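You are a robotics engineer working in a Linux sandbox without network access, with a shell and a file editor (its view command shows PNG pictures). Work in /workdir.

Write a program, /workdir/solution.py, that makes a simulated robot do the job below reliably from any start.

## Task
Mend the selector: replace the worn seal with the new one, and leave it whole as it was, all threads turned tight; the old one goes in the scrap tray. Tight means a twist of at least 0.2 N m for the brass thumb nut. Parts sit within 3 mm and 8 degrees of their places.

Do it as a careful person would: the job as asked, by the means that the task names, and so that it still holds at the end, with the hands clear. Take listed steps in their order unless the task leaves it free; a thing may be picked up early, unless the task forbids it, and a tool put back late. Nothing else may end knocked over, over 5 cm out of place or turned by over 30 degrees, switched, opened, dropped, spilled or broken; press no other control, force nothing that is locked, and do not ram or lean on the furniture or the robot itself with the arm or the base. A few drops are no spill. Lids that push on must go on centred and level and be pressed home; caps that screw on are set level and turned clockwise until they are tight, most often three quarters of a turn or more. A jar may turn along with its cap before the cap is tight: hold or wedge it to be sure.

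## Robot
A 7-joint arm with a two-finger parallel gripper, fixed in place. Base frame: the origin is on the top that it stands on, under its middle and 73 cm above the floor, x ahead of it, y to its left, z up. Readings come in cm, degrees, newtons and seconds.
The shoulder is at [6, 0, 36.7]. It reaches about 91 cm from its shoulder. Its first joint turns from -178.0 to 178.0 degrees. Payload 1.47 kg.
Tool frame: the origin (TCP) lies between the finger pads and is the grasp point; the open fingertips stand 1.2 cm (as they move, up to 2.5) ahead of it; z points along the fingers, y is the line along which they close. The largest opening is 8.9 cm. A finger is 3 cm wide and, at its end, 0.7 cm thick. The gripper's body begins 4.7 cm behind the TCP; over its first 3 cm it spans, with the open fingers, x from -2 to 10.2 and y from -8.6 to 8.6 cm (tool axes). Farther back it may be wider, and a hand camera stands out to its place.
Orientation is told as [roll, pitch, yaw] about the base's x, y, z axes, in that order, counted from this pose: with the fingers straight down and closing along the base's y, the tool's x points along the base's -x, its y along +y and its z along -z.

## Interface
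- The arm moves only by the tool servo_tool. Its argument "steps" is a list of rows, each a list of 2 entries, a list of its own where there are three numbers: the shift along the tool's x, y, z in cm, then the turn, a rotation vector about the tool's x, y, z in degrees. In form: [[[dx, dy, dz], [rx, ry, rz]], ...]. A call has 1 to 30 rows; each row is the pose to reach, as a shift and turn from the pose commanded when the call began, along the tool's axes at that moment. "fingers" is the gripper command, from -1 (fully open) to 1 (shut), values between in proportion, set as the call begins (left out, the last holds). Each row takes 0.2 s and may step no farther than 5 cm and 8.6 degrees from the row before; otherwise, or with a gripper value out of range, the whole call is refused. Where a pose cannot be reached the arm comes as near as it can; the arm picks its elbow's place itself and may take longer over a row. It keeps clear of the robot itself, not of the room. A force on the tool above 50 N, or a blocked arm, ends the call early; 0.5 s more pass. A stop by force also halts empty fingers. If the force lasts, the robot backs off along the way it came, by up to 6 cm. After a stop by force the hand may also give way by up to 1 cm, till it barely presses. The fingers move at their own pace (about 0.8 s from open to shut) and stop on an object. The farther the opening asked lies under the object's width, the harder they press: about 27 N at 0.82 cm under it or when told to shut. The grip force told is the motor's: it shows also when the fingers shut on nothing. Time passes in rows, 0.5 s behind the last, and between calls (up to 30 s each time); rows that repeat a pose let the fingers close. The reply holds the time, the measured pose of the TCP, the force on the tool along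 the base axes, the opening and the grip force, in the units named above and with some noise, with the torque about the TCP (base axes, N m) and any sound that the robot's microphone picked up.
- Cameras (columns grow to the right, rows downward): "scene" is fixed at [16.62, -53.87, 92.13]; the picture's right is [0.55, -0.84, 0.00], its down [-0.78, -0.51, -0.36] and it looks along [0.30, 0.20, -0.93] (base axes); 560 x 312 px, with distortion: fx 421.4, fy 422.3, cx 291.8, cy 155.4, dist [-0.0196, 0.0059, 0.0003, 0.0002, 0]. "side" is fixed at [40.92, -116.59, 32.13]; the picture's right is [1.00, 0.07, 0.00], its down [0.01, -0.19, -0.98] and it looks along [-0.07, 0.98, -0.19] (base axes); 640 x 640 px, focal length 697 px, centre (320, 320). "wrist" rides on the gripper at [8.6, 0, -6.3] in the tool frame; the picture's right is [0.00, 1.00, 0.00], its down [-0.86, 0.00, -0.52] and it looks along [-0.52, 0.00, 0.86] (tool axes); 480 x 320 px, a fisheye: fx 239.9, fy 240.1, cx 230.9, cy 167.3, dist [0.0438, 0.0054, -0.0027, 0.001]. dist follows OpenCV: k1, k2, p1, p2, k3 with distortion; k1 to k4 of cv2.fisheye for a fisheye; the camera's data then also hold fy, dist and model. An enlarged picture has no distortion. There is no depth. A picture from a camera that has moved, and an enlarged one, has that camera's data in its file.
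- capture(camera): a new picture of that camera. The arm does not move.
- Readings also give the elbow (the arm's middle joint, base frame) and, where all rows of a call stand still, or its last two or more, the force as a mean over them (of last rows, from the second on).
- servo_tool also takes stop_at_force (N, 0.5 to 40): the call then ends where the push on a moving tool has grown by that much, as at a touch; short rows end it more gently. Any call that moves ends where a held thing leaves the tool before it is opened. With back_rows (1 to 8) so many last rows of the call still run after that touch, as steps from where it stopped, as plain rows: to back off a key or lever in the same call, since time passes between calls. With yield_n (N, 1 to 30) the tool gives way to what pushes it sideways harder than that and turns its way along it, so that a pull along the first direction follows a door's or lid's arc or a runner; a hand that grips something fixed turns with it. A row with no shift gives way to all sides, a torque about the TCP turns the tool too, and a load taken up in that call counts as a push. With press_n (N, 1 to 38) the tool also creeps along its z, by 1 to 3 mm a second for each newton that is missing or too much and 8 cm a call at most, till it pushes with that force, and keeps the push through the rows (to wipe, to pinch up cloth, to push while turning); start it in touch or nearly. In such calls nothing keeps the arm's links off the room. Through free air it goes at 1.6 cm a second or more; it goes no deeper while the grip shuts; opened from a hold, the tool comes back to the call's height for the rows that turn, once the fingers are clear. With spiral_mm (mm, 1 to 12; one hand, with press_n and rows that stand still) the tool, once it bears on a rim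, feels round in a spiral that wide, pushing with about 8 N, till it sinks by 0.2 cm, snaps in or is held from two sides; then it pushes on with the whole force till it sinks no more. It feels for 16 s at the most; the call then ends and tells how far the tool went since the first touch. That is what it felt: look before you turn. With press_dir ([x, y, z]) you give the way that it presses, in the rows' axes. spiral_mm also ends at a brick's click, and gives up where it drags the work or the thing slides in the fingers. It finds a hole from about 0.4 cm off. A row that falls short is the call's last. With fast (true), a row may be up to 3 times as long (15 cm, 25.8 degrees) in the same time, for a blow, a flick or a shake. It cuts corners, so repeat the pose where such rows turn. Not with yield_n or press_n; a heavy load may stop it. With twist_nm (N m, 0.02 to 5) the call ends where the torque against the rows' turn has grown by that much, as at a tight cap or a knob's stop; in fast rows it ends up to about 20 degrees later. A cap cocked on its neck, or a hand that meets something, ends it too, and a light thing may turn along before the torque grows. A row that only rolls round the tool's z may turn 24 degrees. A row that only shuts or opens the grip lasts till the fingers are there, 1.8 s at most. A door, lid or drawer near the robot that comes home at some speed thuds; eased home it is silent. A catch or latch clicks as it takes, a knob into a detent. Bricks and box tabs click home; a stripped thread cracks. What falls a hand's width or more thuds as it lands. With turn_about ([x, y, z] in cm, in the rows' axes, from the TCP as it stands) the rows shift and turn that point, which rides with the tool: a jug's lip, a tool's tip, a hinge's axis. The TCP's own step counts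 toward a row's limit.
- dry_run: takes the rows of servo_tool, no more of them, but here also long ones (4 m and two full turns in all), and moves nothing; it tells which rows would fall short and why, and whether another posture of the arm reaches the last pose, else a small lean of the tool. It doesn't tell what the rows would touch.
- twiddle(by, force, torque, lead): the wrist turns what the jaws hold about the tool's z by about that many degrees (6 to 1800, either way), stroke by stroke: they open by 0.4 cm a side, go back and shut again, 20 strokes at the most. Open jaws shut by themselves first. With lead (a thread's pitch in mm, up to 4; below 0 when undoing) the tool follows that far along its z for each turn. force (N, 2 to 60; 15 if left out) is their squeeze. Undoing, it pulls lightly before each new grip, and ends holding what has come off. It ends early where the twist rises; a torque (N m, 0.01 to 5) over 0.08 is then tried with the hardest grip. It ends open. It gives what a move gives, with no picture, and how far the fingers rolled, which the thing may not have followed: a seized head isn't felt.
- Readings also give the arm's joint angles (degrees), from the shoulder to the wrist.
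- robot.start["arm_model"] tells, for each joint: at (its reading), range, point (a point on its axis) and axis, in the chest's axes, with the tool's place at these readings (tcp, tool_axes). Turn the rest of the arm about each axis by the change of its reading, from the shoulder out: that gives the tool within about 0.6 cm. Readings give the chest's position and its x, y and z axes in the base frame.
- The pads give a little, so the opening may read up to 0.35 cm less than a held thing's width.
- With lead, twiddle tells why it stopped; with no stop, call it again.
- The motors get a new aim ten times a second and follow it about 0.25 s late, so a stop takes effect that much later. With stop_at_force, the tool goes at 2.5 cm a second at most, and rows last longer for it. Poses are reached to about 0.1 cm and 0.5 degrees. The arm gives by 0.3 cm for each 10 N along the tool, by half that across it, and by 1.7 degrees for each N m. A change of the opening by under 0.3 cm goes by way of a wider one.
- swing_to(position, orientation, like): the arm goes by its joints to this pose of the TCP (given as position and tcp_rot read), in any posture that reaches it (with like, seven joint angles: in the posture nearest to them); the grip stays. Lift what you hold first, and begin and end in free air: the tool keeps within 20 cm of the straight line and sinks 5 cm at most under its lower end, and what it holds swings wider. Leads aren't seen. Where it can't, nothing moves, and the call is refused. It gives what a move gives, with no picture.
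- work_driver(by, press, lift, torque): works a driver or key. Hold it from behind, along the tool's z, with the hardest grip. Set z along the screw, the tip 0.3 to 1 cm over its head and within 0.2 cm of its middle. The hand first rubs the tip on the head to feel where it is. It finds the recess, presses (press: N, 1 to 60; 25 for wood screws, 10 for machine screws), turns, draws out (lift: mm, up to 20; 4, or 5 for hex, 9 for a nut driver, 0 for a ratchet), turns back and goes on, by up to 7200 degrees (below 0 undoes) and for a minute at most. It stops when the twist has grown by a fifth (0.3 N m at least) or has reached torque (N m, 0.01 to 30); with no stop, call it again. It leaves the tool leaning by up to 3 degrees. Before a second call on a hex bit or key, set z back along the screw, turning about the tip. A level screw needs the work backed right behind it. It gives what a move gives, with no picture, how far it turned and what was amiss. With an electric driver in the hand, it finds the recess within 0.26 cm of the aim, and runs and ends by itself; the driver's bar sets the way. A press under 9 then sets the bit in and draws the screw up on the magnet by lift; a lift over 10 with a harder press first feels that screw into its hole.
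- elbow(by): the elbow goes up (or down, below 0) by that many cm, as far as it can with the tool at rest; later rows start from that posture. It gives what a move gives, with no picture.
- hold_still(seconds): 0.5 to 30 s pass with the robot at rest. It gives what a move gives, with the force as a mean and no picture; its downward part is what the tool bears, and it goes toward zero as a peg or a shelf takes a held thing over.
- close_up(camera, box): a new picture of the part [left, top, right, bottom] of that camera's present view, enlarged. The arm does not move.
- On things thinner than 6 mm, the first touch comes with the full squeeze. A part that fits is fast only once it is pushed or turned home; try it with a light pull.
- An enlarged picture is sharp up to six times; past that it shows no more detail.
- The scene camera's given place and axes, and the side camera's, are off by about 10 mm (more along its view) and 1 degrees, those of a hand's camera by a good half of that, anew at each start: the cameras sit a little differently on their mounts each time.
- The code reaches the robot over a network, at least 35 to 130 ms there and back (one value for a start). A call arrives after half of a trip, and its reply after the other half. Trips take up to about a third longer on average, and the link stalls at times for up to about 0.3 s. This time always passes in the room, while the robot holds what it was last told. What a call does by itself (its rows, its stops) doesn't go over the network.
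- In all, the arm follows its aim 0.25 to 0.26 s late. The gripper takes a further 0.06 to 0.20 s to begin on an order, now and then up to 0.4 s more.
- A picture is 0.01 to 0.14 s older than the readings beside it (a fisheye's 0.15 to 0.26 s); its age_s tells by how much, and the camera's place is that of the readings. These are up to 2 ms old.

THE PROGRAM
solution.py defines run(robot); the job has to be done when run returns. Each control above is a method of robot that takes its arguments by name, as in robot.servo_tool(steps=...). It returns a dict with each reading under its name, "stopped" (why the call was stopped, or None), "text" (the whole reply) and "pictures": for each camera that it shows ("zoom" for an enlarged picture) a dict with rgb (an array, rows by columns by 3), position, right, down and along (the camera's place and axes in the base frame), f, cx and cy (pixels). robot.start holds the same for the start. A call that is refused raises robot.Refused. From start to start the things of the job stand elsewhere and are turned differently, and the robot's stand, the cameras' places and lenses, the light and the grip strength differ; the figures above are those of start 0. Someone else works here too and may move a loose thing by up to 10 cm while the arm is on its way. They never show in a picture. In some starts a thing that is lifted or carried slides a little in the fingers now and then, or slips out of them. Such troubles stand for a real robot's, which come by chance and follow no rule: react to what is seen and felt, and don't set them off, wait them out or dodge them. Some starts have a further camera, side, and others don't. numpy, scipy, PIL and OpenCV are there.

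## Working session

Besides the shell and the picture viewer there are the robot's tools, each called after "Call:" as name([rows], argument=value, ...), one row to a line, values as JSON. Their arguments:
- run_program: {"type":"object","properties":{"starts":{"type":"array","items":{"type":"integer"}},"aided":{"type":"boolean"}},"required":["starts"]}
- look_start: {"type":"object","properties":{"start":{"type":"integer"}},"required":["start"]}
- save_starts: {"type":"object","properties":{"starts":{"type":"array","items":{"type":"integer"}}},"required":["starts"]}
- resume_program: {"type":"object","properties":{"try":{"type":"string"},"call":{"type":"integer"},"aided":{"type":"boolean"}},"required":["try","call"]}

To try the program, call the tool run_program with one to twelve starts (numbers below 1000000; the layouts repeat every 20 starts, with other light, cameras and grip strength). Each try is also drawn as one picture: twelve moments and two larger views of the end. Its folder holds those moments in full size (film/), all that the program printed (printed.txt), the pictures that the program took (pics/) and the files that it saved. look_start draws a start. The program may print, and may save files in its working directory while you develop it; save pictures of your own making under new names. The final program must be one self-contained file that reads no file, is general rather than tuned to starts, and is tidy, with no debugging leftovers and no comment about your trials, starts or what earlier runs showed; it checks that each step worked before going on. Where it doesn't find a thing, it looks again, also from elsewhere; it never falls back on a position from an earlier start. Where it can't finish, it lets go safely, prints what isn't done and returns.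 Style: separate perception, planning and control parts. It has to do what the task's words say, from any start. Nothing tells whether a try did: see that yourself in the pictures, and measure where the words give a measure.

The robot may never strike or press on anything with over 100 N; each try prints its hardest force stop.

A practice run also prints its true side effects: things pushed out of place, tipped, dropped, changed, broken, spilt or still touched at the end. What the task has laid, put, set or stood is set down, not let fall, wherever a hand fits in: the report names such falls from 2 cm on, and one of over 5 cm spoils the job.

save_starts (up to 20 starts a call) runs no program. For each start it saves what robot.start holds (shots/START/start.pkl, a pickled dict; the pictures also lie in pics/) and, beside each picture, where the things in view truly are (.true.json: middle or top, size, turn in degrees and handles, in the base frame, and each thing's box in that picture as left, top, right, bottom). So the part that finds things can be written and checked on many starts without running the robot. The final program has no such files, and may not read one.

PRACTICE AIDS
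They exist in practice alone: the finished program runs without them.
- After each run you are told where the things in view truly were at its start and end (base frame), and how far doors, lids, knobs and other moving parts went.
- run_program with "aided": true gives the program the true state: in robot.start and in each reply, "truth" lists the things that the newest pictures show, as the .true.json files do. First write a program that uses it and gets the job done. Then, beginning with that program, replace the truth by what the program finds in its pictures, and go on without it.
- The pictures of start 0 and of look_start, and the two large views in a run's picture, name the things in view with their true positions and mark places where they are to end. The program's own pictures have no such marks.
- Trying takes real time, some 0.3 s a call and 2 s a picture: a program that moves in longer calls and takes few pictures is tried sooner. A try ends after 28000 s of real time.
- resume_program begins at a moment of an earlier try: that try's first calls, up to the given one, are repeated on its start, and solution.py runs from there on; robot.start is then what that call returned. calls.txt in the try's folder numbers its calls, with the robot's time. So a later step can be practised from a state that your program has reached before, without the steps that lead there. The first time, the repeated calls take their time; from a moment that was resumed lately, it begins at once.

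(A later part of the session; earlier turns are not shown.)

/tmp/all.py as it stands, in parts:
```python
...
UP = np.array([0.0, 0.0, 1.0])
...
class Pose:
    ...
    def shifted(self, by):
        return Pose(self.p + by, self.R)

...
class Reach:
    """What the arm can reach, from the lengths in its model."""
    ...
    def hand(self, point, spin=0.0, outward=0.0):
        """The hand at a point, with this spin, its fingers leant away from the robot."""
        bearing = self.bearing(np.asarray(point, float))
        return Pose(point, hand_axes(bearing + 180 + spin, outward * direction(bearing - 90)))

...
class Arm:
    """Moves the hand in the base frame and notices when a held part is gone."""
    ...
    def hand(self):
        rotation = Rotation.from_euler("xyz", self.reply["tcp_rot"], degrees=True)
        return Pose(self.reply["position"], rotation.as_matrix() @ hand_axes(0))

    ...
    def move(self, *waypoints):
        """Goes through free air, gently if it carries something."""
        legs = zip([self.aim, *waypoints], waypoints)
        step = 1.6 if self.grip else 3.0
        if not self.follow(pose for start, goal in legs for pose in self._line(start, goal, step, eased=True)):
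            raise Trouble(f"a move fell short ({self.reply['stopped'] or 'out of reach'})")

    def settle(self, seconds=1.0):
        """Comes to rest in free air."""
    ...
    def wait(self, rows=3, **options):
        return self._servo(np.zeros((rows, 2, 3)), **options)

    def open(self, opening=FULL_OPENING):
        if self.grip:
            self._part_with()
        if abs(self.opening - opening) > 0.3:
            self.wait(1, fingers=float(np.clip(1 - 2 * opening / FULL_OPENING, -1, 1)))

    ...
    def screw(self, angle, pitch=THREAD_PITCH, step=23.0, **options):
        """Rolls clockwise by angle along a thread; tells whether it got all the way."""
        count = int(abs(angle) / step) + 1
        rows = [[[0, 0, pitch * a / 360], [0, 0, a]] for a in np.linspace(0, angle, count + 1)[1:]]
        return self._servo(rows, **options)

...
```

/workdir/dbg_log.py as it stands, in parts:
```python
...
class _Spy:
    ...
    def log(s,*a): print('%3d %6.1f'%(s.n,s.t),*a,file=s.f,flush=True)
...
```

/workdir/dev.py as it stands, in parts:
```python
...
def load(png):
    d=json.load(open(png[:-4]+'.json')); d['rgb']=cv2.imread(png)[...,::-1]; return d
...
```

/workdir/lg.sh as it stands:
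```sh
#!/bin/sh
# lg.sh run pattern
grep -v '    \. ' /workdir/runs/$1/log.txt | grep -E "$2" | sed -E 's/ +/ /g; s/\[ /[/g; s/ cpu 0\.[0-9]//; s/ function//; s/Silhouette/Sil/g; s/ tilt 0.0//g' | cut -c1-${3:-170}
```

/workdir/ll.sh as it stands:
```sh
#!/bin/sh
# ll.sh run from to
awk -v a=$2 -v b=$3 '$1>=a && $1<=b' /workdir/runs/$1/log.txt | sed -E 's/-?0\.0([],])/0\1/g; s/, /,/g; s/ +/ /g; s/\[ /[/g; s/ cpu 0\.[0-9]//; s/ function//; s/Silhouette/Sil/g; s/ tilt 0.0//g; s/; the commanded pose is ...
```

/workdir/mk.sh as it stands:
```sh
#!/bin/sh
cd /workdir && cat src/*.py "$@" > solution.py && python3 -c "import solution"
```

```bash
cd /workdir && for r in 019_start2 019_start4 019_start3 019_start23; do echo $r; grep -E "twidd|twist_nm.*(stopped|rose|grown)" runs/$r/log.txt | sed -E 's/, /,/g; s/ +/ /g' | cut -c1-330; done; n=$(grep -m1 ' start_nut ' runs/019_start4/log.txt | awk '{print $1}'); ./ll.sh 019_start4 $((n-6)) $((n+45)) 210 | grep -vE 'hold_|fingers.: 0|servo 1 .*\] p'
```

```text
019_start2
461 743.6 . servo 13 [0.0,0.0,0.08,0.0,0.0,290.0] {'twist_nm': 0.1} p [37.3,-28.08,10.09] F [0.3,1.4,0.3] M [0.01,-0.02,-0.16] gap 2.52 27.7 j7 135.5 stopped in row 13: the torque grew by the amount asked; the commanded pose is now the measured one 
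533 870.9 . servo 13 [0.0,0.0,0.08,0.0,0.0,290.0] {'twist_nm': 0.1} p [45.46,-36.29,10.14] F [0.2,0.2,0.2] M [0.02,-0.05,-0.04] gap 2.48 28.4 j7 103.4 stopped in row 13: the torque grew by the amount asked; the commanded pose is now the measured one 
548 913.0 . twidd 0 {'by': 170,'force': 60,'torque': 0.27,'lead': 1.0} p [37.25,-28.09,10.12] F [-0.2,-0.7,-0.2] M [-0.02,-0.01,0.01] gap 3.8 0.0 j7 97.0 
549 926.6 . twidd 0 {'by': 170,'force': 60,'torque': 0.25,'lead': 1.0} p [37.27,-28.07,10.1] F [-0.6,0.1,-0.2] M [0.04,-0.01,-0.01] gap 3.8 0.1 j7 109.3 the twist at the wrist rose to the torque asked for 
556 950.4 . twidd 0 {'by': 170,'force': 60,'torque': 0.27,'lead': 1.0} p [45.47,-36.27,10.27] F [0.1,-0.2,0.7] M [-0.03,-0.01,0.03] gap 3.8 0.1 j7 87.5 
557 963.2 . twidd 0 {'by': 170,'force': 60,'torque': 0.25,'lead': 1.0} p [45.49,-36.23,10.25] F [0.5,-0.3,-0.4] M [0.0,0.01,0.0] gap 3.8 0.0 j7 91.0 the twist at the wrist rose to the torque asked for 
019_start4
526 839.8 . servo 13 [0.0,0.0,0.08,0.0,0.0,290.0] {'twist_nm': 0.1} p [40.84,-31.58,9.9] F [1.7,0.9,0.6] M [0.01,-0.01,-0.11] gap 2.5 21.5 j7 77.4 stopped in row 13: the torque grew by the amount asked; the commanded pose is now the measured one 
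597 961.9 . servo 13 [0.0,0.0,0.08,0.0,0.0,290.0] {'twist_nm': 0.1} p [49.0,-39.8,10.06] F [-0.1,0.4,0.3] M [-0.01,0.06,-0.03] gap 2.49 22.2 j7 75.2 stopped in row 12: the torque grew by the amount asked; the commanded pose is now the measured one 
612 994.4 . twidd 0 {'by': 170,'force': 60,'torque': 0.27,'lead': 1.0} p [40.79,-31.69,10.0] F [0.6,-0.5,-0.5] M [0.0,-0.01,0.01] gap 3.82 0.0 j7 80.0 
613 1015.6 . twidd 0 {'by': 170,'force': 60,'torque': 0.25,'lead': 1.0} p [40.79,-31.6,9.88] F [0.5,-0.4,-0.4] M [-0.02,-0.03,0.01] gap 3.82 0.0 j7 127.2 
614 1030.2 . twidd 0 {'by': 170,'force': 60,'torque': 0.23,'lead': 1.0} p [40.8,-31.62,9.85] F [0.5,-0.2,-0.2] M [-0.01,-0.01,0.01] gap 3.82 0.0 j7 149.2 the twist at the wrist rose to the torque asked for 
622 1061.3 . twidd 0 {'by': 170,'force': 60,'torque': 0.27,'lead': 1.0} p [48.99,-39.78,10.13] F [0.3,0.2,0.1] M [0.0,0.0,-0.02] gap 3.82 0.1 j7 88.2 
623 1081.1 . twidd 0 {'by': 170,'force': 60,'torque': 0.25,'lead': 1.0} p [48.83,-39.77,10.17] F [-0.8,-0.7,-0.4] M [-0.02,-0.03,-0.02] gap 3.82 0.0 j7 134.4 
624 1121.4 . twidd 0 {'by': 170,'force': 60,'torque': 0.23,'lead': 1.0} p [48.91,-39.85,10.2] F [-0.4,-0.4,-0.2] M [0.0,-0.02,0.0] gap 3.82 0.0 j7 95.5 the twist at the wrist rose to the torque asked for 
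019_start3
446 715.8 . servo 13 [0.0,0.0,0.08,0.0,0.0,290.0] {'twist_nm': 0.1} p [44.32,-35.15,9.9] F [0.1,2.3,0.3] M [0.03,0.04,-0.11] gap 2.52 25.1 j7 111.9 stopped in row 13: the torque grew by the amount asked; the commanded pose is now the measured one 
523 846.3 . servo 13 [0.0,0.0,0.08,0.0,0.0,290.0] {'twist_nm': 0.1} p [52.48,-43.37,10.04] F [-0.7,0.2,0.4] M [0.0,0.02,-0.03] gap 2.5 24.5 j7 112.4 stopped in row 13: the torque grew by the amount asked; the commanded pose is now the measured one 
538 888.4 . twidd 0 {'by': 170,'force': 60,'torque': 0.27,'lead': 1.0} p [44.38,-35.22,9.98] F [-0.4,0.0,-0.1] M [-0.03,-0.01,0.02] gap 3.79 0.1 j7 95.0 
539 901.2 . twidd 0 {'by': 170,'force': 60,'torque': 0.25,'lead': 1.0} p [44.34,-35.14,9.91] F [0.8,0.1,0.8] M [0.0,0.02,-0.01] gap 3.79 0.0 j7 98.3 the twist at the wrist rose to the torque asked for 
546 924.8 . twidd 0 {'by': 170,'force': 60,'torque': 0.27,'lead': 1.0} p [52.56,-43.33,10.16] F [-0.5,0.2,-0.3] M [-0.03,0.01,0.02] gap 3.77 0.0 j7 92.0 
547 939.7 . twidd 0 {'by': 170,'force': 60,'torque': 0.25,'lead': 1.0} p [52.53,-43.34,10.16] F [-0.2,-0.3,-0.3] M [-0.03,0.04,0.0] gap 3.78 0.1 j7 124.0 the twist at the wrist rose to the torque asked for 
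019_start23
492 787.3 . servo 13 [0.0,0.0,0.08,0.0,0.0,290.0] {'twist_nm': 0.1} p [44.3,-35.17,10.01] F [-0.5,0.8,0.4] M [0.09,0.03,-0.17] gap 2.49 28.1 j7 122.4 stopped in row 13: the torque grew by the amount asked; the commanded pose is now the measured one 
564 911.9 . servo 13 [0.0,0.0,0.08,0.0,0.0,290.0] {'twist_nm': 0.1} p [52.44,-43.34,10.01] F [-1.0,-0.6,0.1] M [-0.04,0.05,-0.05] gap 2.5 27.4 j7 119.7 stopped in row 13: the torque grew by the amount asked; the commanded pose is now the measured one 
579 949.1 . twidd 0 {'by': 170,'force': 60,'torque': 0.27,'lead': 1.0} p [44.31,-35.14,10.16] F [-0.9,-0.6,0.9] M [-0.01,0.0,0.04] gap 3.84 0.1 j7 -28.9 the twist at the wrist rose to the torque asked for 
585 975.1 . twidd 0 {'by': 170,'force': 60,'torque': 0.27,'lead': 1.0} p [52.52,-43.34,10.3] F [0.2,0.4,-0.2] M [0.03,-0.02,0.0] gap 3.79 0.1 j7 -34.3 the twist at the wrist rose to the torque asked for 
478 748.6 check_grip [] -> True pose [0.046 0. 2.738] sl 0.1 yaw -58.2 shown [0.046 -0. 2.732] sl 0.1 yaw -58.2
479 751.7 . servo 17 [0,0,2.5,0,0,0] {'stop_at_force': 7.0} p [40.82,-31.69,10.65] F [-0.4,0.7,-0.1] M [-0.04,0.03,-0.04] gap 2.52 21.8 j7 -166.0 row 12: the force on the tool changed by as much as was asked; t
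479 751.7 _touch_down [P([-5.759 -0.021 10.654] yaw 147.8 tilt 180.0)] -> -0.004
480 756.1 . servo 19 [0,0,0,0,0,145.0] {'press_n': 3,'turn_about': [0.08671498131563919,0.0221807231295108,2.2999153892070345]} p [40.75,-31.55,10.61] F [-1.5,-3.1,0.8] M [0.03,0.01,0.01] gap 2.52 21.8 j7 -34.6
481 760.4 . servo 19 [0,0,0,0,0,145.0] {'press_n': 3,'turn_about': [0.08471298430473118,-0.009916160413984312,2.2598347438087676]} p [40.88,-31.63,10.57] F [-1.5,-3.3,-0.1] M [0.02,-0.03,0.02] gap 2.52 22.0 j7 
482 761.8 . servo 4 [0,0,-0.2,0,0,0] p [40.88,-31.63,10.57] F [-1.6,-3.3,-2.0] M [-0.02,-0.01,0.05] gap 2.52 21.8 j7 102.1 
483 763.1 . servo 4 [0,0,-0.2,0,0,0] p [40.88,-31.62,10.57] F [-0.6,-6.1,-6.5] M [-0.02,-0.06,0.04] gap 2.52 21.8 j7 102.1 
484 763.9 start_nut [near nut:P([-5.786 0.016 9.498] yaw -154.1 tilt 0.3) [40.811 -31.603 0. ]] -> None
486 768.3 . servo 13 [0,0,0,0,0,-290] p [41.0,-31.52,10.46] F [-1.1,0,-0.1] M [-0.01,0.04,0] gap 3.51 0.2 j7 -160.0 
489 771.4 . servo 1 [0,0,0,0,0,0] {'fingers': 1.0} p [40.8,-31.61,10.46] F [-3.0,0.3,0.3] M [-0.02,0.06,-0.05] gap 2.53 21.7 j7 -160.0 
490 774.6 . servo 13 [0,0,0.08,0,0,290] {'twist_nm': 0.1} p [40.84,-31.61,10.39] F [-0.8,-5.8,0.9] M [0.05,0.04,0] gap 2.53 22.7 j7 102.1 
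492 779.1 . servo 13 [0,0,0,0,0,-290] p [40.78,-31.52,10.35] F [0,0.2,0.2] M [-0.04,-0.02,0] gap 3.49 0.0 j7 -160.9 
495 782.1 . servo 1 [0,0,0,0,0,0] {'fingers': 1.0} p [40.81,-31.57,10.47] F [-0.7,-0.9,-0.8] M [-0.03,0.01,0.02] gap 2.53 22.0 j7 -160.0 
496 785.2 . servo 13 [0,0,0.08,0,0,290] {'twist_nm': 0.1} p [40.77,-31.6,10.37] F [-3.8,-1.6,1.8] M [0.01,0.04,0] gap 2.53 22.0 j7 101.9 
498 790.0 . servo 13 [0,0,0,0,0,-290] p [40.84,-31.57,10.37] F [0,-0.2,0.3] M [-0.03,-0.01,-0.02] gap 3.5 0.0 j7 -160.6 
501 792.9 . servo 1 [0,0,0,0,0,0] {'fingers': 1.0} p [40.79,-31.61,10.37] F [-1.7,-1.9,0.3] M [-0.03,0.03,-0.02] gap 2.53 22.1 j7 -160.7 
502 796.1 . servo 13 [0,0,0.08,0,0,290] {'twist_nm': 0.1} p [40.82,-31.59,10.31] F [-3.7,-2.4,0.4] M [0.09,0.01,0.03] gap 2.53 22.0 j7 102.1 
504 801.3 . servo 13 [0,0,0,0,0,-290] p [40.85,-31.56,10.28] F [-0.1,-0.4,0] M [0.02,0.01,-0.01] gap 3.47 0.1 j7 -161.4 
507 804.3 . servo 1 [0,0,0,0,0,0] {'fingers': 1.0} p [40.78,-31.52,10.33] F [-1.1,-1.5,0.6] M [-0.02,0.02,0] gap 2.51 21.9 j7 -160.7 
508 807.4 . servo 13 [0,0,0.08,0,0,290] {'twist_nm': 0.1} p [40.73,-31.6,10.26] F [-1.7,-2.4,-0.8] M [0.02,0,0.01] gap 2.51 22.2 j7 101.5 
510 811.5 . servo 13 [0,0,0,0,0,-290] p [40.86,-31.57,10.19] F [0.3,-0.6,-0.1] M [0.07,0.01,0.02] gap 3.5 0.2 j7 -161.4 
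513 814.5 . servo 1 [0,0,0,0,0,0] {'fingers': 1.0} p [40.8,-31.57,10.2] F [-2.8,0.2,-0.8] M [0,-0.01,0.03] gap 2.48 22.1 j7 -161.3 
514 817.7 . servo 13 [0,0,0.08,0,0,290] {'twist_nm': 0.1} p [40.75,-31.59,10.11] F [-2.6,-0.1,0.1] M [-0.05,-0.03,-0.01] gap 2.48 22.1 j7 101.5 
516 822.3 . servo 13 [0,0,0,0,0,-290] p [40.92,-31.58,10.16] F [-1.0,-0.7,-0.1] M [0.02,0.01,-0.01] gap 3.47 0.0 j7 -161.3 
519 825.6 . servo 1 [0,0,0,0,0,0] {'fingers': 1.0} p [40.8,-31.6,10.13] F [-1.6,-0.5,0.6] M [0,-0.04,0] gap 2.48 21.9 j7 -161.0 
520 828.8 . servo 13 [0,0,0.08,0,0,290] {'twist_nm': 0.1} p [40.8,-31.62,10.06] F [-1.2,0.3,0.6] M [-0.04,0.04,0.01] gap 2.48 22.2 j7 101.1 
522 833.6 . servo 13 [0,0,0,0,0,-290] p [40.78,-31.59,9.98] F [-1.0,0.8,-0.6] M [0,0.01,-0.02] gap 3.53 0.1 j7 -161.1 
525 836.6 . servo 1 [0,0,0,0,0,0] {'fingers': 1.0} p [40.77,-31.48,9.94] F [-3.5,0.5,-1.4] M [0,0,0] gap 2.56 21.7 j7 -161.4 
526 839.8 . servo 13 [0,0,0.08,0,0,290] {'twist_nm': 0.1} p [40.84,-31.58,9.9] F [1.7,0.9,0.6] M [0.01,-0.01,-0.11] gap 2.5 21.5 j7 77.4 row 13: the torque grew by the amount asked 
528 842.3 . servo 4 [0,-0.01,-3.5,0,0,0] p [40.67,-31.62,13.43] F [0,0.5,0.7] M [0.01,0.02,-0.05] gap 3.81 0.1 j7 79.5 
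528 842.3 run_down [near nut:P([-5.776 -0.004 7.833] yaw -84.0 tilt 0.1) [40.811 -31.603 0. ]] -> None
529 845.8 . servo 14 [-1.73,6.72,-4.23,-0.17,-0.13,-75.45] p [40.35,-24.69,17.55] F [-0.3,-0.4,0.5] M [0,0.02,0.02] gap 3.81 0.1 j7 20.5 
```

View /workdir/runs/019_start4/film.png

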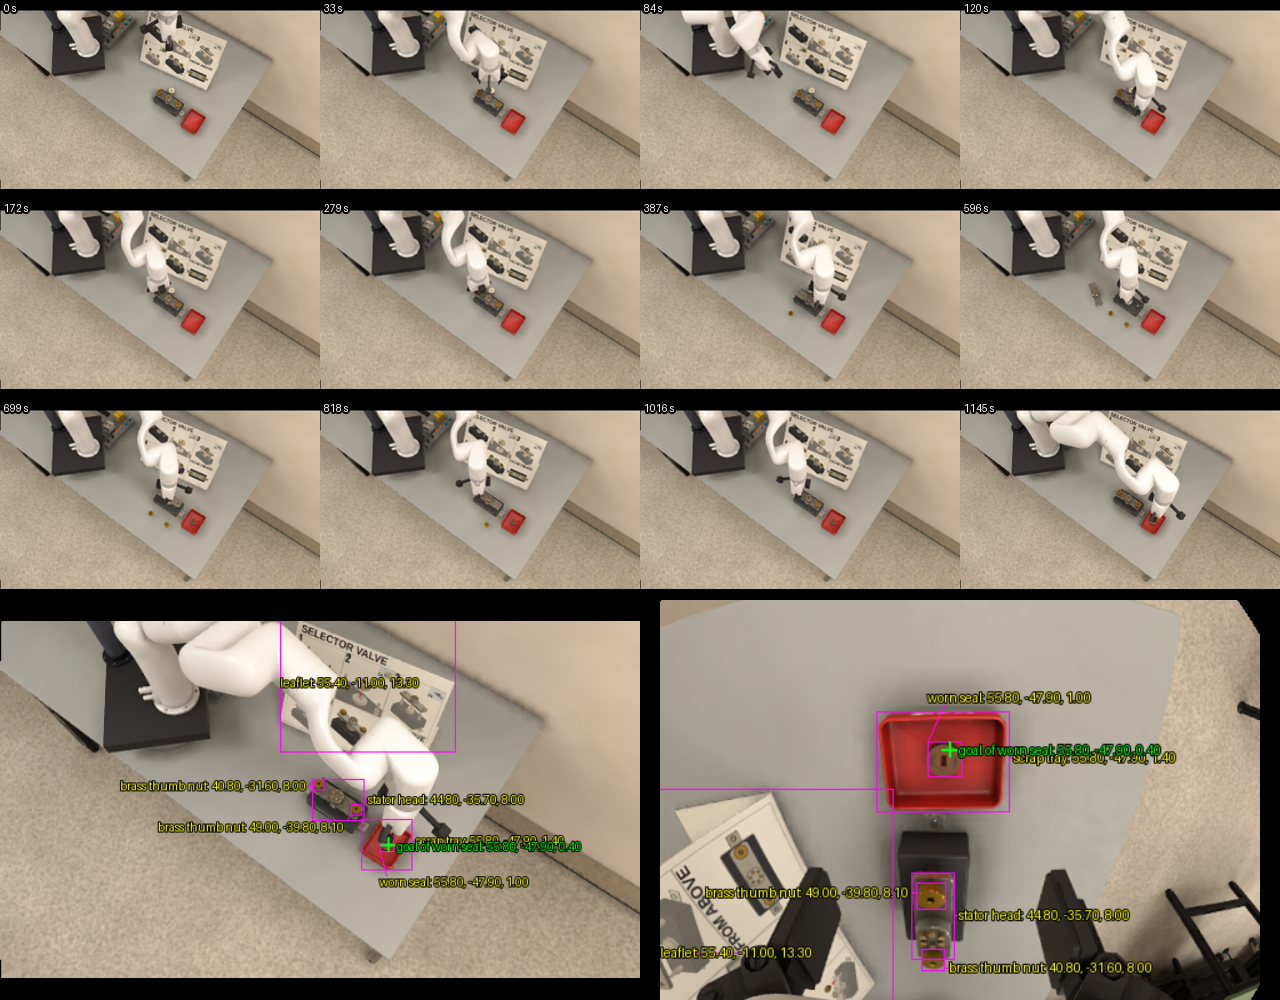

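```bash
cd /workdir && ./lg.sh 019_start4 'locate \[\[Sil|run_down|tighten' | tail -12; ./ll.sh 019_start4 606 612 200; cat > dbg_t.py <<'E'


def run(robot):
    np.set_printoptions(precision=3,suppress=True,linewidth=200)
    reach=Reach(robot.start) if 'arm_model' in robot.start else None
    def step(a,n=1,**k):
        return robot.servo_tool(steps=[[[0,0,0],[0,0,a*min(1,(i+1)/n)]] for i in range(n+3)],**k)
    def show(tag,r):
        p=r['position']; T=r.get('truth',[]); T=T['things'] if isinstance(T,dict) else T
        t=[(x['centre'][2],x['yaw']) for x in T if 'nut' in x['name'] and np.hypot(x['centre'][0]-p[0],x['centre'][1]-p[1])<2]
        m=[robot.hold_still(seconds=0.5)['moment'][2] for _ in range(3)]
        print(tag,t,r['moment'][2],m,r['wrist_force'],r['finger_gap'])
    r=step(0,fingers=1.0); print(r['text']); show(0,r); print(robot.hold_still(seconds=2)['text'])
    for i in range(22):
        r=step(6,2); show(6*(i+1),r)
    for i in range(10):
        r=step(-3,2); show(-3*(i+1),r)
E
./mk.sh dbg_t.py
```

```text
331 525.4 locate [[Sil Sil]] -> P([6.068 -10.03 -0.004] yaw 44.9) 0.018
368 580.2 locate [[Sil Sil]] -> P([-0.048 0.023 5.282] yaw 42.0) 0.017
395 621.0 locate [[Sil Sil]] -> P([16.316 -0.882 0.364] yaw 46.3) 0.048
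463 725.2 locate [[Sil Sil]] -> P([-4.303 -10.089 0.038] yaw 47.0) 0.02
528 842.3 run_down [near nut:P([-5.776 -0.004 7.833] yaw -84.0 tilt 0.1) [40.811 -31.603 0. ]] -> None
535 852.5 locate [[Sil Sil]] -> P([-5.823 0.01 7.212] yaw 49.0) 0.02
541 860.1 locate [[Sil Sil]] -> P([6.073 -10.029 0.031] yaw 45.6) 0.018
599 964.2 run_down [far nut:P([5.832 0.016 7.821] yaw -92.7 tilt 0.3) [49.002 -39.817 0. ]] -> None
606 973.8 locate [[Sil Sil]] -> P([5.792 0.015 7.346] yaw 43.7) 0.02
617 1041.5 tighten [near nut:P([-5.823 0.01 7.212] yaw 49.0) [40.811 -31.603 0. ]] -> True
625 1122.7 tighten [far nut:P([5.792 0.015 7.346] yaw 43.7) [49.002 -39.817 0. ]] -> True
638 1139.5 locate [[Sil Sil]] -> P([16.311 -0.884 0.37 ] yaw 44.8) 0.032
606 973.8 locate [[Sil Sil]] -> P([5.792 0.015 7.346] yaw 43.7) 0.02
606 973.8 _examine [far nut:P([5.792 0.015 7.346] yaw 43.7) [49.037 -39.825 8.596] -45.000] -> True
607 975.4 . servo 1 [0,0,0,0,0,0] {'fingers': 0.14157303370786511} p [48.99,-40.75,17.66] F [-0.9,0.4,0.9] M [-0.01,0.01,-0.01] gap 3.83 0.1 j7 20.1 
608 979.6 . servo 18 [-9.5,7.89,4.06,-0.07,-0.09,-105.61] p [40.67,-31.67,13.62] F [0.6,0,0.3] M [-0.02,0,0] gap 3.83 0.0 j7 -76.4 
609 981.1 . hold_ 0 {'seconds': 1.0} p [40.68,-31.67,13.61] F [-0.1,-0.9,-0.1] M [0.01,0,0] gap 3.83 0.1 j7 -76.3 
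610 982.3 . servo 3 [0.03,-0.01,1.81,-0.03,-0.05,0.04] p [40.83,-31.53,11.69] F [-0.5,0.4,-0.5] M [-0.07,0.03,0] gap 3.83 0.1 j7 -79.0 
611 984.3 . servo 7 [0,0,1.7,0,0,0] {'stop_at_force': 4.0} p [40.8,-31.59,10.02] F [1.2,0.4,-0.5] M [0.04,0.01,0.02] gap 3.83 0.0 j7 -80.6 
612 994.4 . twidd 0 {'by': 170,'force': 60,'torque': 0.27,'lead': 1.0} p [40.79,-31.69,10] F [0.6,-0.5,-0.5] M [0,-0.01,0.01] gap 3.82 0.0 j7 80.0 
```

Call:
resume_program(try="019_start4", call=611, aided=true)

```text
start 4: the program ran to its end; ended at 1145 s after 133 calls; force stops 0; side effects: valve nut0 is still touched; picture: runs/020_start4/film.png
truly, at the start (base frame, cm): new seal middle [47.7, -28.4, 0.6], turned -164.0 degrees; stator head middle [44.9, -35.7, 8.0], turned -45.0 degrees; brass thumb nut middle [40.8, -31.6, 8.1], turned -45.0 degrees; brass thumb nut middle [49.0, -39.8, 8.1], turned -45.0 degrees; worn seal middle [44.9, -35.7, 5.9], turned -45.0 degrees; scrap tray top [55.8, -47.8, 0.4], turned 47.0 degrees; leaflet middle [55.3, -11.0, 13.3], turned -36.0 degrees
truly, at the end (base frame, cm): new seal middle [44.9, -35.7, 5.9], turned -45.0 degrees; stator head middle [44.9, -35.7, 8.0], turned -45.0 degrees; brass thumb nut middle [40.8, -31.6, 8.0], turned 127.0 degrees; brass thumb nut middle [49.0, -39.8, 8.1], turned -68.0 degrees; worn seal middle [55.8, -47.9, 1.0], turned -46.0 degrees; scrap tray top [55.8, -47.9, 0.4], turned 47.0 degrees; scrap tray middle [55.8, -47.9, 1.4], turned 47.0 degrees; leaflet middle [55.4, -11.0, 13.3], turned -36.0 degrees
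4] 2.53
time: 991.7
position: [40.8, -31.62, 10.07]
tcp_rot: [-0.1, 0.2, -162.1]
wrist_force: [0.2, 0.2, 1.6]
mean force: [0.15, 0.19, 0.42]
moment: [0.03, 0.0, -0.06]
finger_gap: 2.53
gripper_force: 22.2
joint angles: [-9.5, 28.1, -31.4, 127.2, 28.5, 31.4, -80.6]
elbow: [23.2, -5.58, 60.48]
chest position: [0.01, -0.0, 36.69]
chest axes: [[1.0, 0.0, 0.0], [0.0, 1.0, 0.0], [0.0, 0.0, 1.0]]
6 [(8.0, 114.0)] 0.15 [0.06, 0.03, 0.01] [-1.4, 3.6, 2.2] 2.46
12 [(8.0, 112.0)] 0.15 [0.02, 0.1, 0.08] [-1.5, 3.1, 1.4] 2.52
18 [(8.0, 111.0)] 0.13 [0.14, 0.05, 0.04] [-0.5, 3.9, 3.1] 2.52
24 [(8.0, 111.0)] 0.06 [0.03, 0.06, 0.04] [2.9, 0.3, -0.8] 2.52
30 [(8.0, 111.0)] 0.07 [0.06, 0.01, 0.01] [1.1, -0.2, 0.2] 2.47
36 [(8.0, 110.0)] 0.09 [0.08, 0.03, 0.05] [0.6, 0.0, 0.3] 2.52
42 [(8.0, 110.0)] 0.09 [0.07, 0.06, 0.03] [0.2, -0.7, 0.0] 2.52
48 [(8.0, 109.0)] 0.05 [0.05, 0.01, 0.02] [0.6, -0.7, 0.5] 2.52
54 [(8.0, 109.0)] 0.17 [0.06, 0.01, 0.04] [0.2, -1.4, 0.2] 2.5
60 [(8.0, 108.0)] 0.19 [0.05, 0.04, 0.03] [-2.1, 0.9, -0.2] 2.53
66 [(8.0, 107.0)] 0.07 [0.07, 0.09, 0.04] [-0.4, -1.8, -1.1] 2.53
72 [(8.0, 107.0)] 0.02 [-0.01, 0.06, -0.01] [1.1, 1.7, -2.9] 2.53
78 [(8.0, 107.0)] 0.02 [0.04, 0.07, 0.06] [-1.7, 0.9, -2.5] 2.48
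84 [(8.0, 107.0)] 0.15 [0.1, 0.08, 0.11] [-0.2, -0.6, -3.8] 2.53
90 [(8.0, 106.0)] 0.12 [0.12, 0.14, 0.07] [-2.9, -0.5, -3.2] 2.53
96 [(8.0, 106.0)] 0.1 [0.11, 0.08, 0.06] [-2.5, 0.6, -3.5] 2.53
102 [(8.0, 105.0)] 0.1 [0.09, 0.08, 0.13] [-2.8, -0.6, -3.8] 2.47
108 [(8.0, 105.0)] 0.15 [0.08, 0.13, 0.06] [-4.1, -1.4, -1.4] 2.52
114 [(8.0, 104.0)] 0.16 [0.14, 0.1, 0.09] [-3.3, -0.7, -2.7] 2.52
120 [(8.0, 104.0)] 0.1 [0.09, 0.09, 0.11] [-3.0, -1.4, -4.1] 2.52
126 [(8.0, 104.0)] 0.11 [0.07, 0.06, 0.07] [-3.1, -1.2, -3.1] 2.48
132 [(8.0, 103.0)] 0.17 [0.1, 0.08, 0.1] [-4.0, -0.2, -4.1] 2.54
-3 [(8.0, 103.0)] -0.04 [-0.03, -0.03, -0.07] [-4.8, 1.1, -3.4] 2.48
-6 [(8.0, 104.0)] -0.13 [-0.06, -0.01, 0.01] [-3.4, 0.2, -2.9] 2.48
-9 [(8.0, 105.0)] -0.08 [-0.1, 0.0, -0.04] [-0.3, 1.4, -0.4] 2.5
-12 [(8.0, 108.0)] -0.04 [-0.11, -0.01, -0.03] [-3.5, -0.9, -3.7] 2.5
-15 [(8.0, 111.0)] -0.07 [0.0, 0.01, 0.03] [-0.2, -0.7, -3.7] 2.5
-18 [(8.0, 114.0)] -0.08 [-0.04, 0.04, -0.04] [-0.2, 0.3, -1.0] 2.5
-21 [(8.0, 117.0)] -0.03 [-0.03, -0.02, -0.01] [-3.0, 0.6, -0.9] 2.5
-24 [(8.0, 121.0)] -0.03 [-0.06, -0.05, -0.03] [-2.9, 2.0, -2.5] 2.5
-27 [(8.0, 123.0)] -0.02 [-0.01, -0.06, -0.03] [-3.0, 2.8, -2.8] 2.5
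-30 [(8.0, 126.0)] -0.02 [0.04, -0.04, -0.03] [-1.7, 0.9, -2.1] 2.5
```

```bash
cd /workdir && cat > dbg_t.py <<'E'


def run(robot):
    def step(a,n=1,**k):
        return robot.servo_tool(steps=[[[0,0,0],[0,0,a*min(1,(i+1)/n)]] for i in range(n)],**k)
    def show(tag,r):
        p=r['position']; T=r.get('truth',[]); T=T['things'] if isinstance(T,dict) else T
        t=[x['yaw'] for x in T if 'nut' in x['name'] and np.hypot(x['centre'][0]-p[0],x['centre'][1]-p[1])<2]
        print(tag,t,r['moment'][2],r['joint angles'][6],(r['stopped'] or '')[:30]); return r
    j0=robot.start['joint angles'][6]
    for T in (0.08,0.1,0.12,0.14,0.16,0.18,0.2,0.22,0.24,0.26,0.28,0.3,-0.08,-0.1,-0.12,-0.14,-0.16,-0.18,-0.2,-0.22):
        step(0,fingers=1.0)
        r=show(T,step(np.sign(T)*48,12,twist_nm=abs(T)))
        if T<0 and not r['stopped']: break
        step(0,fingers=0.2); step(j0-r['joint angles'][6],4)
E
./mk.sh dbg_t.py
```

```text
(no output)
```

Call:
resume_program(try="019_start4", call=611, aided=true)

```text
start 4: the program ran to its end; ended at 1086 s after 78 calls; force stops 0; side effects: valve nut0 is still touched; picture: runs/021_start4/film.png
truly, at the start (base frame, cm): new seal middle [47.7, -28.4, 0.6], turned -164.0 degrees; stator head middle [44.9, -35.7, 8.0], turned -45.0 degrees; brass thumb nut middle [40.8, -31.6, 8.1], turned -45.0 degrees; brass thumb nut middle [49.0, -39.8, 8.1], turned -45.0 degrees; worn seal middle [44.9, -35.7, 5.9], turned -45.0 degrees; scrap tray top [55.8, -47.8, 0.4], turned 47.0 degrees; leaflet middle [55.3, -11.0, 13.3], turned -36.0 degrees
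truly, at the end (base frame, cm): new seal middle [44.9, -35.7, 5.9], turned -45.0 degrees; stator head middle [44.9, -35.7, 8.0], turned -46.0 degrees; brass thumb nut middle [40.8, -31.6, 8.0], turned 148.0 degrees; brass thumb nut middle [49.0, -39.8, 8.1], turned -68.0 degrees; worn seal middle [55.8, -47.9, 1.0], turned -46.0 degrees; scrap tray top [55.8, -47.9, 0.4], turned 47.0 degrees; scrap tray middle [55.8, -47.9, 1.4], turned 47.0 degrees; leaflet middle [55.4, -11.0, 13.3], turned -36.0 degrees
0.08 [116.0] -0.09 -80.3 stopped in row 2: the torque g
0.1 [117.0] -0.09 -80.1 stopped in row 2: the torque g
0.12 [117.0] -0.08 -79.7 stopped in row 2: the torque g
0.14 [117.0] -0.06 -79.8 stopped in row 2: the torque g
0.16 [116.0] -0.06 -78.2 stopped in row 3: the torque g
0.18 [114.0] -0.15 -74.6 stopped in row 3: the torque g
0.2 [113.0] -0.1 -75.5 stopped in row 3: the torque g
0.22 [112.0] -0.09 -71.8 stopped in row 3: the torque g
0.24 [111.0] -0.12 -71.5 stopped in row 3: the torque g
0.26 [111.0] -0.1 -68.7 stopped in row 4: the torque g
0.28 [109.0] 0.13 -36.7 
0.3 [107.0] 0.08 -34.0 
-0.08 [107.0] 0.09 -74.7 stopped in row 2: the torque g
-0.1 [107.0] 0.17 -80.8 stopped in row 2: the torque g
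-0.12 [107.0] 0.16 -82.2 stopped in row 2: the torque g
-0.14 [107.0] 0.15 -85.7 stopped in row 3: the torque g
-0.16 [107.0] 0.14 -84.8 stopped in row 3: the torque g
-0.18 [107.0] 0.12 -84.7 stopped in row 3: the torque g
-0.2 [109.0] 0.16 -85.8 stopped in row 3: the torque g
-0.22 [148.0] -0.07 -122.2
```

```bash
cd /workdir && cat > dbg_t.py <<'E'


def run(robot):
    def step(a,n=1,**k):
        return robot.servo_tool(steps=[[[0,0,0],[0,0,a*min(1,(i+1)/n)]] for i in range(n)],**k)
    def show(tag,r,q=None):
        p=r['position']; T=(q or r).get('truth',[]); T=T['things'] if isinstance(T,dict) else T
        t=[x['yaw'] for x in T if 'nut' in x['name'] and np.hypot(x['centre'][0]-p[0],x['centre'][1]-p[1])<2]
        print(tag,t,r['moment'][2],r['joint angles'][6],(r['stopped'] or '')[:30]); return r
    j0=robot.start['joint angles'][6]
    def back(r): step(0,fingers=0.2); return step(j0-r['joint angles'][6],12)
    step(0,fingers=1.0); back(show('undo',step(-60,6)))
    for T in (0.04,0.06,0.08,0.1,0.13,0.16,0.18,0.2,0.21,0.22,0.23):
        r=robot.twiddle(by=90,force=60,torque=T,lead=1.0); show(T,r,back(r))
    print(r['text'][:400])
    step(0,fingers=1.0); back(show('undo',step(-40,6)))
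    for T in (0.06,0.08,0.1,0.12,0.14,0.16,0.18,0.2,0.22,0.24):
        step(0,fingers=1.0)
        back(show(T,step(30,30,twist_nm=T)))
    for i in range(4):
        step(0,fingers=1.0)
        back(show('fast',step(230,10)))
E
./mk.sh dbg_t.py; grep -m3 -n "fingers': 1.0" runs/019_start4/log.txt | cut -c1-50
```

```text
75: 90  141.3    . servo 1 [0.0, 0.0, 0.0, 0.0, 0.
83: 98  153.9    . servo 1 [0.0, 0.0, 0.0, 0.0, 0.
91:106  166.6    . servo 1 [0.0, 0.0, 0.0, 0.0, 0.
```

Call:
resume_program(try="019_start4", call=611, aided=true)

```text
start 4: the program ran to its end; ended at 1315 s after 97 calls; force stops 0; side effects: none; picture: runs/022_start4/film.png
truly, at the start (base frame, cm): new seal middle [47.7, -28.4, 0.6], turned -164.0 degrees; stator head middle [44.9, -35.7, 8.0], turned -45.0 degrees; brass thumb nut middle [40.8, -31.6, 8.1], turned -45.0 degrees; brass thumb nut middle [49.0, -39.8, 8.1], turned -45.0 degrees; worn seal middle [44.9, -35.7, 5.9], turned -45.0 degrees; scrap tray top [55.8, -47.8, 0.4], turned 47.0 degrees; leaflet middle [55.3, -11.0, 13.3], turned -36.0 degrees
truly, at the end (base frame, cm): new seal middle [44.9, -35.7, 5.9], turned -45.0 degrees; stator head middle [44.9, -35.8, 8.0], turned -45.0 degrees; brass thumb nut middle [40.8, -31.6, 8.0], turned 102.0 degrees; brass thumb nut middle [49.0, -39.8, 8.1], turned -68.0 degrees; worn seal middle [55.8, -47.9, 1.0], turned -46.0 degrees; scrap tray top [55.8, -47.9, 0.4], turned 47.0 degrees; scrap tray middle [55.8, -47.9, 1.4], turned 47.0 degrees; leaflet middle [55.4, -11.0, 13.3], turned -36.0 degrees
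undo [175.0] 0.01 -131.8 
0.04 [171.0] 0.04 -83.8 the twist at the wrist rose to
0.06 [150.0] 0.0 -64.4 the twist at the wrist rose to
0.08 [143.0] 0.0 -72.5 the twist at the wrist rose to
0.1 [138.0] -0.02 -75.2 the twist at the wrist rose to
0.13 [134.0] 0.04 -70.5 the twist at the wrist rose to
0.16 [124.0] 0.0 -60.2 the twist at the wrist rose to
0.18 [113.0] -0.02 -71.0 the twist at the wrist rose to
0.2 [112.0] 0.01 -68.9 the twist at the wrist rose to
0.21 [112.0] -0.01 -65.9 the twist at the wrist rose to
0.22 [111.0] 0.01 -66.5 the twist at the wrist rose to
0.23 [105.0] 0.01 13.2 
time: 1182.5
position: [40.83, -31.68, 9.75]
tcp_rot: [-0.1, 0.2, 105.5]
wrist_force: [0.2, 1.1, 0.2]
mean force: [0.22, 0.11, -0.2]
moment: [0.02, 0.01, 0.01]
finger_gap: 3.79
gripper_force: 0.1
joint angles: [-12.0, 27.9, -28.9, 127.4, 26.6, 30.1, 13.2]
elbow: [22.63, -6.05, 60.2]
chest position: [0.01, -0.0, 36.69]
chest axes: [[1.0, 0.0, 0.0], [0.0, 1.0, 0.0], [0.0, 0.0, 1.0]]
fingers rolled: 
undo [137.0] -0.05 -103.0 
0.06 [137.0] -0.04 -82.7 stopped in row 3: the torque g
0.08 [136.0] -0.05 -80.4 stopped in row 3: the torque g
0.1 [129.0] 0.02 -75.1 stopped in row 9: the torque g
0.12 [129.0] -0.02 -78.5 stopped in row 3: the torque g
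0.14 [128.0] 0.02 -78.0 stopped in row 4: the torque g
0.16 [127.0] -0.01 -76.1 stopped in row 6: the torque g
0.18 [123.0] -0.02 -71.1 stopped in row 12: the torque 
0.2 [119.0] -0.05 -66.8 stopped in row 16: the torque 
0.22 [115.0] -0.02 -62.5 stopped in row 20: the torque 
0.24 [112.0] -0.07 -57.8 stopped in row 26: the torque 
fast [106.0] 0.06 123.9 
fast [104.0] 0.22 146.8 
fast [104.0] 0.2 148.6 
fast [102.0] 0.14 149.3
```

Call:
resume_program(try="019_start4", call=89, aided=true)

```text
start 4: the program ran to its end; ended at 510 s after 97 calls; force stops 0; side effects: none; picture: runs/023_start4/film.png
truly, at the start (base frame, cm): new seal middle [47.7, -28.4, 0.6], turned -164.0 degrees; stator head middle [44.9, -35.7, 8.0], turned -45.0 degrees; brass thumb nut middle [40.8, -31.6, 8.1], turned -45.0 degrees; brass thumb nut middle [49.0, -39.8, 8.1], turned -45.0 degrees; worn seal middle [44.9, -35.7, 5.9], turned -45.0 degrees; scrap tray top [55.8, -47.8, 0.4], turned 47.0 degrees; leaflet middle [55.3, -11.0, 13.3], turned -36.0 degrees
truly, at the end (base frame, cm): new seal middle [47.7, -28.4, 0.6], turned -164.0 degrees; stator head middle [44.9, -35.7, 8.0], turned -45.0 degrees; brass thumb nut middle [40.8, -31.6, 8.0], turned -124.0 degrees; brass thumb nut middle [49.0, -39.8, 8.1], turned -45.0 degrees; worn seal middle [44.9, -35.7, 5.9], turned -45.0 degrees; scrap tray top [55.8, -47.8, 0.4], turned 47.0 degrees; scrap tray middle [55.8, -47.8, 1.4], turned 47.0 degrees; leaflet middle [55.3, -11.0, 13.3], turned -36.0 degrees
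undo [15.0] -0.03 42.0 
0.04 [13.0] 0.03 99.7 the twist at the wrist rose to
0.06 [-13.0] 0.02 125.3 the twist at the wrist rose to
0.08 [-38.0] 0.0 123.6 the twist at the wrist rose to
0.1 [-61.0] -0.01 121.4 the twist at the wrist rose to
0.13 [-66.0] 0.02 105.4 the twist at the wrist rose to
0.16 [-67.0] 0.0 107.6 the twist at the wrist rose to
0.18 [-69.0] 0.01 109.0 the twist at the wrist rose to
0.2 [-81.0] -0.01 121.6 the twist at the wrist rose to
0.21 [-90.0] 0.01 153.8 the twist at the wrist rose to
0.22 [-91.0] 0.02 94.2 the twist at the wrist rose to
0.23 [-93.0] 0.01 140.9 
time: 372.6
position: [40.81, -31.6, 9.84]
tcp_rot: [-0.1, -0.1, -42.4]
wrist_force: [-0.3, 0.2, 1.1]
mean force: [-0.03, 0.08, -0.07]
moment: [-0.04, 0.02, 0.01]
finger_gap: 3.8
gripper_force: 0.0
joint angles: [16.5, 45.3, -59.2, 124.0, 58.2, 45.8, 140.9]
elbow: [28.99, 1.83, 55.55]
chest position: [0.01, -0.0, 36.69]
chest axes: [[1.0, 0.0, 0.0], [0.0, 1.0, 0.0], [0.0, 0.0, 1.0]]
fingers rolled
undo [-66.0] -0.08 69.0 
0.06 [-66.0] -0.09 96.3 stopped in row 2: the torque g
0.08 [-66.0] -0.03 99.9 stopped in row 2: the torque g
0.1 [-65.0] -0.16 100.6 stopped in row 2: the torque g
0.12 [-65.0] -0.09 100.5 stopped in row 2: the torque g
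0.14 [-64.0] -0.1 100.7 stopped in row 3: the torque g
0.16 [-65.0] -0.03 112.3 stopped in row 15: the torque 
0.18 [-68.0] 0.03 115.5 stopped in row 16: the torque 
0.2 [-80.0] 0.2 129.0 
0.22 [-84.0] 0.19 130.0 
0.24 [-87.0] 0.12 131.0 
fast [-92.0] 0.13 175.5 
fast [-93.0] 0.09 175.2 
fast [-121.0] 0.04 175.4 
fast [-124.0] 0.13 175.7
```

```bash
cd /workdir && cat > strokes.py <<'E'
import sys,re
for run in sys.argv[1:]:
    out=[];j=None
    for l in open(f'runs/{run}/log.txt'):
        m=re.search(r'j7 ([-\d.]+)',l)
        if 'twist_nm' in l or ('-290.0]' in l and '-0.08' in l): out.append('%d'%(float(m.group(1))-j)+('*' if 'torque grew' in l else ''))
        if m: j=float(m.group(1))
        if re.search(r' (run_down|unscrew|tighten) ',l): print(run,l.split()[2:4],' '.join(out)); out=[]
        m=re.search(r'_examine \[(\w+ nut):P\(\[\s*([-\d.]+)\s+([-\d.]+)\s+([78][-\d.]+)',l)
        if m: print('    ',m.groups())
E
python3 strokes.py 019_start2 019_start4 019_start3 019_start23
```

```text
     ('near nut', '-5.804', '-0.021', '7.351')
019_start2 ['unscrew', 'RAISED'] -258 -257 -259 -258 -258 -259 -260 -260
     ('near nut', '-5.812', '0.002', '7.916')
019_start2 ['unscrew', '[near'] -262
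     ('far nut', '5.808', '0.01', '7.329')
019_start2 ['unscrew', '[far'] -254 -255 -255 -255 -255 -255 -256 -255
019_start2 ['run_down', '[near'] 260 258 258 257 257 257 250*
     ('near nut', '-5.796', '0.003', '7.259')
019_start2 ['run_down', '[far'] 253 254 252 253 253 227*
     ('far nut', '5.808', '-0.001', '7.427')
019_start2 ['tighten', '[near'] 
019_start2 ['tighten', '[far'] 
     ('near nut', '-5.811', '-0.013', '7.288')
019_start4 ['unscrew', 'RAISED'] -266 -266 -266 -266 -266 -266 -266 -266
     ('near nut', '-5.81', '-0.002', '7.885')
019_start4 ['unscrew', 'RAISED'] -266
     ('near nut', '-5.381', '-0.852', '8.613')
     ('far nut', '5.79', '0.009', '7.313')
019_start4 ['unscrew', '[far'] -281 -282 -281 -281 -282 -282 -282 -282
019_start4 ['run_down', '[near'] 262 261 262 262 262 262 238*
     ('near nut', '-5.823', '0.01', '7.212')
019_start4 ['run_down', '[far'] 263 263 263 263 263 227*
     ('far nut', '5.792', '0.015', '7.346')
019_start4 ['tighten', '[near'] 
019_start4 ['tighten', '[far'] 
     ('near nut', '-5.77', '0.024', '7.371')
019_start3 ['unscrew', '[near'] -254 -255 -255 -255 -256 -255 -255 -255
     ('far nut', '5.816', '-0.005', '7.363')
019_start3 ['unscrew', '[far'] -262 -263 -264 -263 -263 -262 -264 -263
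019_start3 ['run_down', '[near'] 254 254 253 253 253 253 230*
     ('near nut', '-5.798', '0.022', '7.246')
019_start3 ['run_down', '[far'] 259 259 259 259 258 241*
     ('far nut', '5.81', '0.018', '7.327')
019_start3 ['tighten', '[near'] 
019_start3 ['tighten', '[far'] 
     ('near nut', '-5.811', '-0.02', '7.282')
019_start23 ['unscrew', '[near'] -255 -257 -257 -258 -258 -258 -258 -258
     ('far nut', '5.799', '-0.017', '7.342')
019_start23 ['unscrew', 'RAISED'] -266 -267 -267 -267 -267 -267 -267 -267
     ('far nut', '5.801', '-0.01', '7.914')
019_start23 ['unscrew', '[far'] -268
019_start23 ['run_down', '[near'] 256 256 255 255 255 256 234*
     ('near nut', '-5.808', '-0.007', '7.268')
019_start23 ['run_down', '[far'] 260 261 260 260 260 244*
     ('far nut', '5.805', '0.002', '7.381')
019_start23 ['tighten', '[near'] 
019_start23 ['tighten', '[far'] 
```

```bash
cd /workdir && python3 - <<'E'
import pickle
s=pickle.load(open('shots/4/start.pkl','rb'))
open('dbg_t.py','w').write('''

_M=%r
def run(robot):
    reach=Reach({**robot.start,'arm_model':_M}); arm=Arm(robot,reach)
    studs=[np.array([40.811,-31.603,10.05]),np.array([49.002,-39.817,10.1])]
    def show(tag):
        r=arm.reply; T=robot.capture(camera='scene').get('truth',[]); T=T['things'] if isinstance(T,dict) else T
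        U=robot.capture(camera='wrist').get('truth',[]); U=U['things'] if isinstance(U,dict) else U
        print(tag,sorted({(x['centre'][0],x['centre'][2],x['yaw']) for x in T+U if 'nut' in x['name']}),r['moment'][2],(r['stopped'] or '')[:30])
    def go(i,spin):
        arm.open(3.8); arm.move(arm.aim.shifted(4*UP)); h=reach.hand(studs[i],spin); arm.move(h.shifted(4*UP)); arm.settle(); arm.move(h); arm.wait(1,fingers=1.0)
    go(0,-100); arm.screw(-200); show('undo near')
    for i in (1,0):
        for T in (0.12,0.16,0.2,0.24):
            go(i,140); arm.screw(200,step=7,twist_nm=T); show((i,T))
    for i in (1,0,1,0):
        go(i,140); arm.screw(200,step=7); show((i,'slip'))
    for i in (1,0):
      for T in (0.14,0.18,0.2,0.22,0.24):
        go(i,-60); arm.screw(-20,step=2,twist_nm=T); show((i,-T))
        if not arm.reply['stopped']: arm.screw(100,step=7); show('re'); break
''' % (s['arm_model'],))
E
./mk.sh dbg_t.py
```

```text
(no output)
```

Call:
resume_program(try="019_start4", call=611, aided=true)

```text
start 4: the program ran to its end; ended at 1271 s after 216 calls; force stops 0; side effects: valve nut0 is still touched; picture: runs/024_start4/film.png
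truly, at the start (base frame, cm): new seal middle [47.7, -28.4, 0.6], turned -164.0 degrees; stator head middle [44.9, -35.7, 8.0], turned -45.0 degrees; brass thumb nut middle [40.8, -31.6, 8.1], turned -45.0 degrees; brass thumb nut middle [49.0, -39.8, 8.1], turned -45.0 degrees; worn seal middle [44.9, -35.7, 5.9], turned -45.0 degrees; scrap tray top [55.8, -47.8, 0.4], turned 47.0 degrees; leaflet middle [55.3, -11.0, 13.3], turned -36.0 degrees
truly, at the end (base frame, cm): new seal middle [44.9, -35.7, 5.9], turned -45.0 degrees; stator head middle [44.9, -35.7, 8.0], turned -45.0 degrees; brass thumb nut middle [40.8, -31.6, 8.1], turned -139.0 degrees; brass thumb nut middle [49.0, -39.8, 8.1], turned 92.0 degrees; worn seal middle [55.8, -47.9, 1.0], turned -46.0 degrees; scrap tray top [55.8, -47.9, 0.4], turned 47.0 degrees; scrap tray middle [55.8, -47.9, 1.4], turned 47.0 degrees; leaflet middle [55.4, -11.0, 13.3], turned -36.0 degrees
undo near [(40.8, 8.1, -44.0), (49.0, 8.1, -68.0)] -0.03 
(1, 0.12) [(40.8, 8.1, -44.0), (49.0, 8.1, 91.0)] 0.06 
(1, 0.16) [(40.8, 8.1, -44.0), (49.0, 8.1, 94.0)] -0.05 stopped in row 3: the torque g
(1, 0.2) [(40.8, 8.1, -44.0), (49.0, 8.1, 91.0)] -0.08 stopped in row 3: the torque g
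(1, 0.24) [(40.8, 8.1, -44.0), (49.0, 8.1, 94.0)] -0.02 stopped in row 5: the torque g
(0, 0.12) [(40.8, 8.1, -91.0), (49.0, 8.1, 94.0)] -0.04 stopped in row 8: the torque g
(0, 0.16) [(40.8, 8.1, -110.0), (49.0, 8.1, 94.0)] -0.1 stopped in row 4: the torque g
(0, 0.2) [(40.8, 8.1, -132.0), (49.0, 8.1, 94.0)] -0.12 stopped in row 7: the torque g
(0, 0.24) [(40.8, 8.1, -138.0), (49.0, 8.1, 94.0)] -0.07 stopped in row 2: the torque g
(1, 'slip') [(40.8, 8.1, -138.0), (49.0, 8.1, 91.0)] 0.27 
(0, 'slip') [(40.8, 8.1, -141.0), (49.0, 8.1, 91.0)] 0.12 
(1, 'slip') [(40.8, 8.1, -141.0), (49.0, 8.1, 90.0)] 0.19 
(0, 'slip') [(40.8, 8.1, -142.0), (49.0, 8.1, 90.0)] 0.06 
(1, -0.14) [(40.8, 8.1, -142.0), (49.0, 8.1, 90.0)] 0.11 stopped in row 4: the torque g
(1, -0.18) [(40.8, 8.1, -142.0), (49.0, 8.1, 90.0)] 0.13 stopped in row 3: the torque g
(1, -0.2) [(40.8, 8.1, -142.0), (49.0, 8.1, 91.0)] 0.03 stopped in row 5: the torque g
(1, -0.22) [(40.8, 8.1, -142.0), (49.0, 8.1, 91.0)] 0.02 stopped in row 5: the torque g
(1, -0.24) [(40.8, 8.1, -142.0), (49.0, 8.1, 93.0)] -0.08 
re [(40.8, 8.1, -142.0), (49.0, 8.1, 92.0)] 0.03 
(0, -0.14) [(40.8, 8.1, -141.0), (49.0, 8.1, 92.0)] 0.13 stopped in row 2: the torque g
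(0, -0.18) [(40.8, 8.1, -140.0), (49.0, 8.1, 92.0)] 0.11 stopped in row 3: the torque g
(0, -0.2) [(40.8, 8.1, -139.0), (49.0, 8.1, 92.0)] 0.07 stopped in row 2: the torque g
(0, -0.22) [(40.8, 8.1, -138.0), (49.0, 8.1, 92.0)] 0.11 stopped in row 3: the torque g
(0, -0.24) [(40.8, 8.1, -121.0), (49.0, 8.1, 92.0)] -0.09 
re [(40.8, 8.1, -139.0), (49.0, 8.1, 92.0)] 0.13
```

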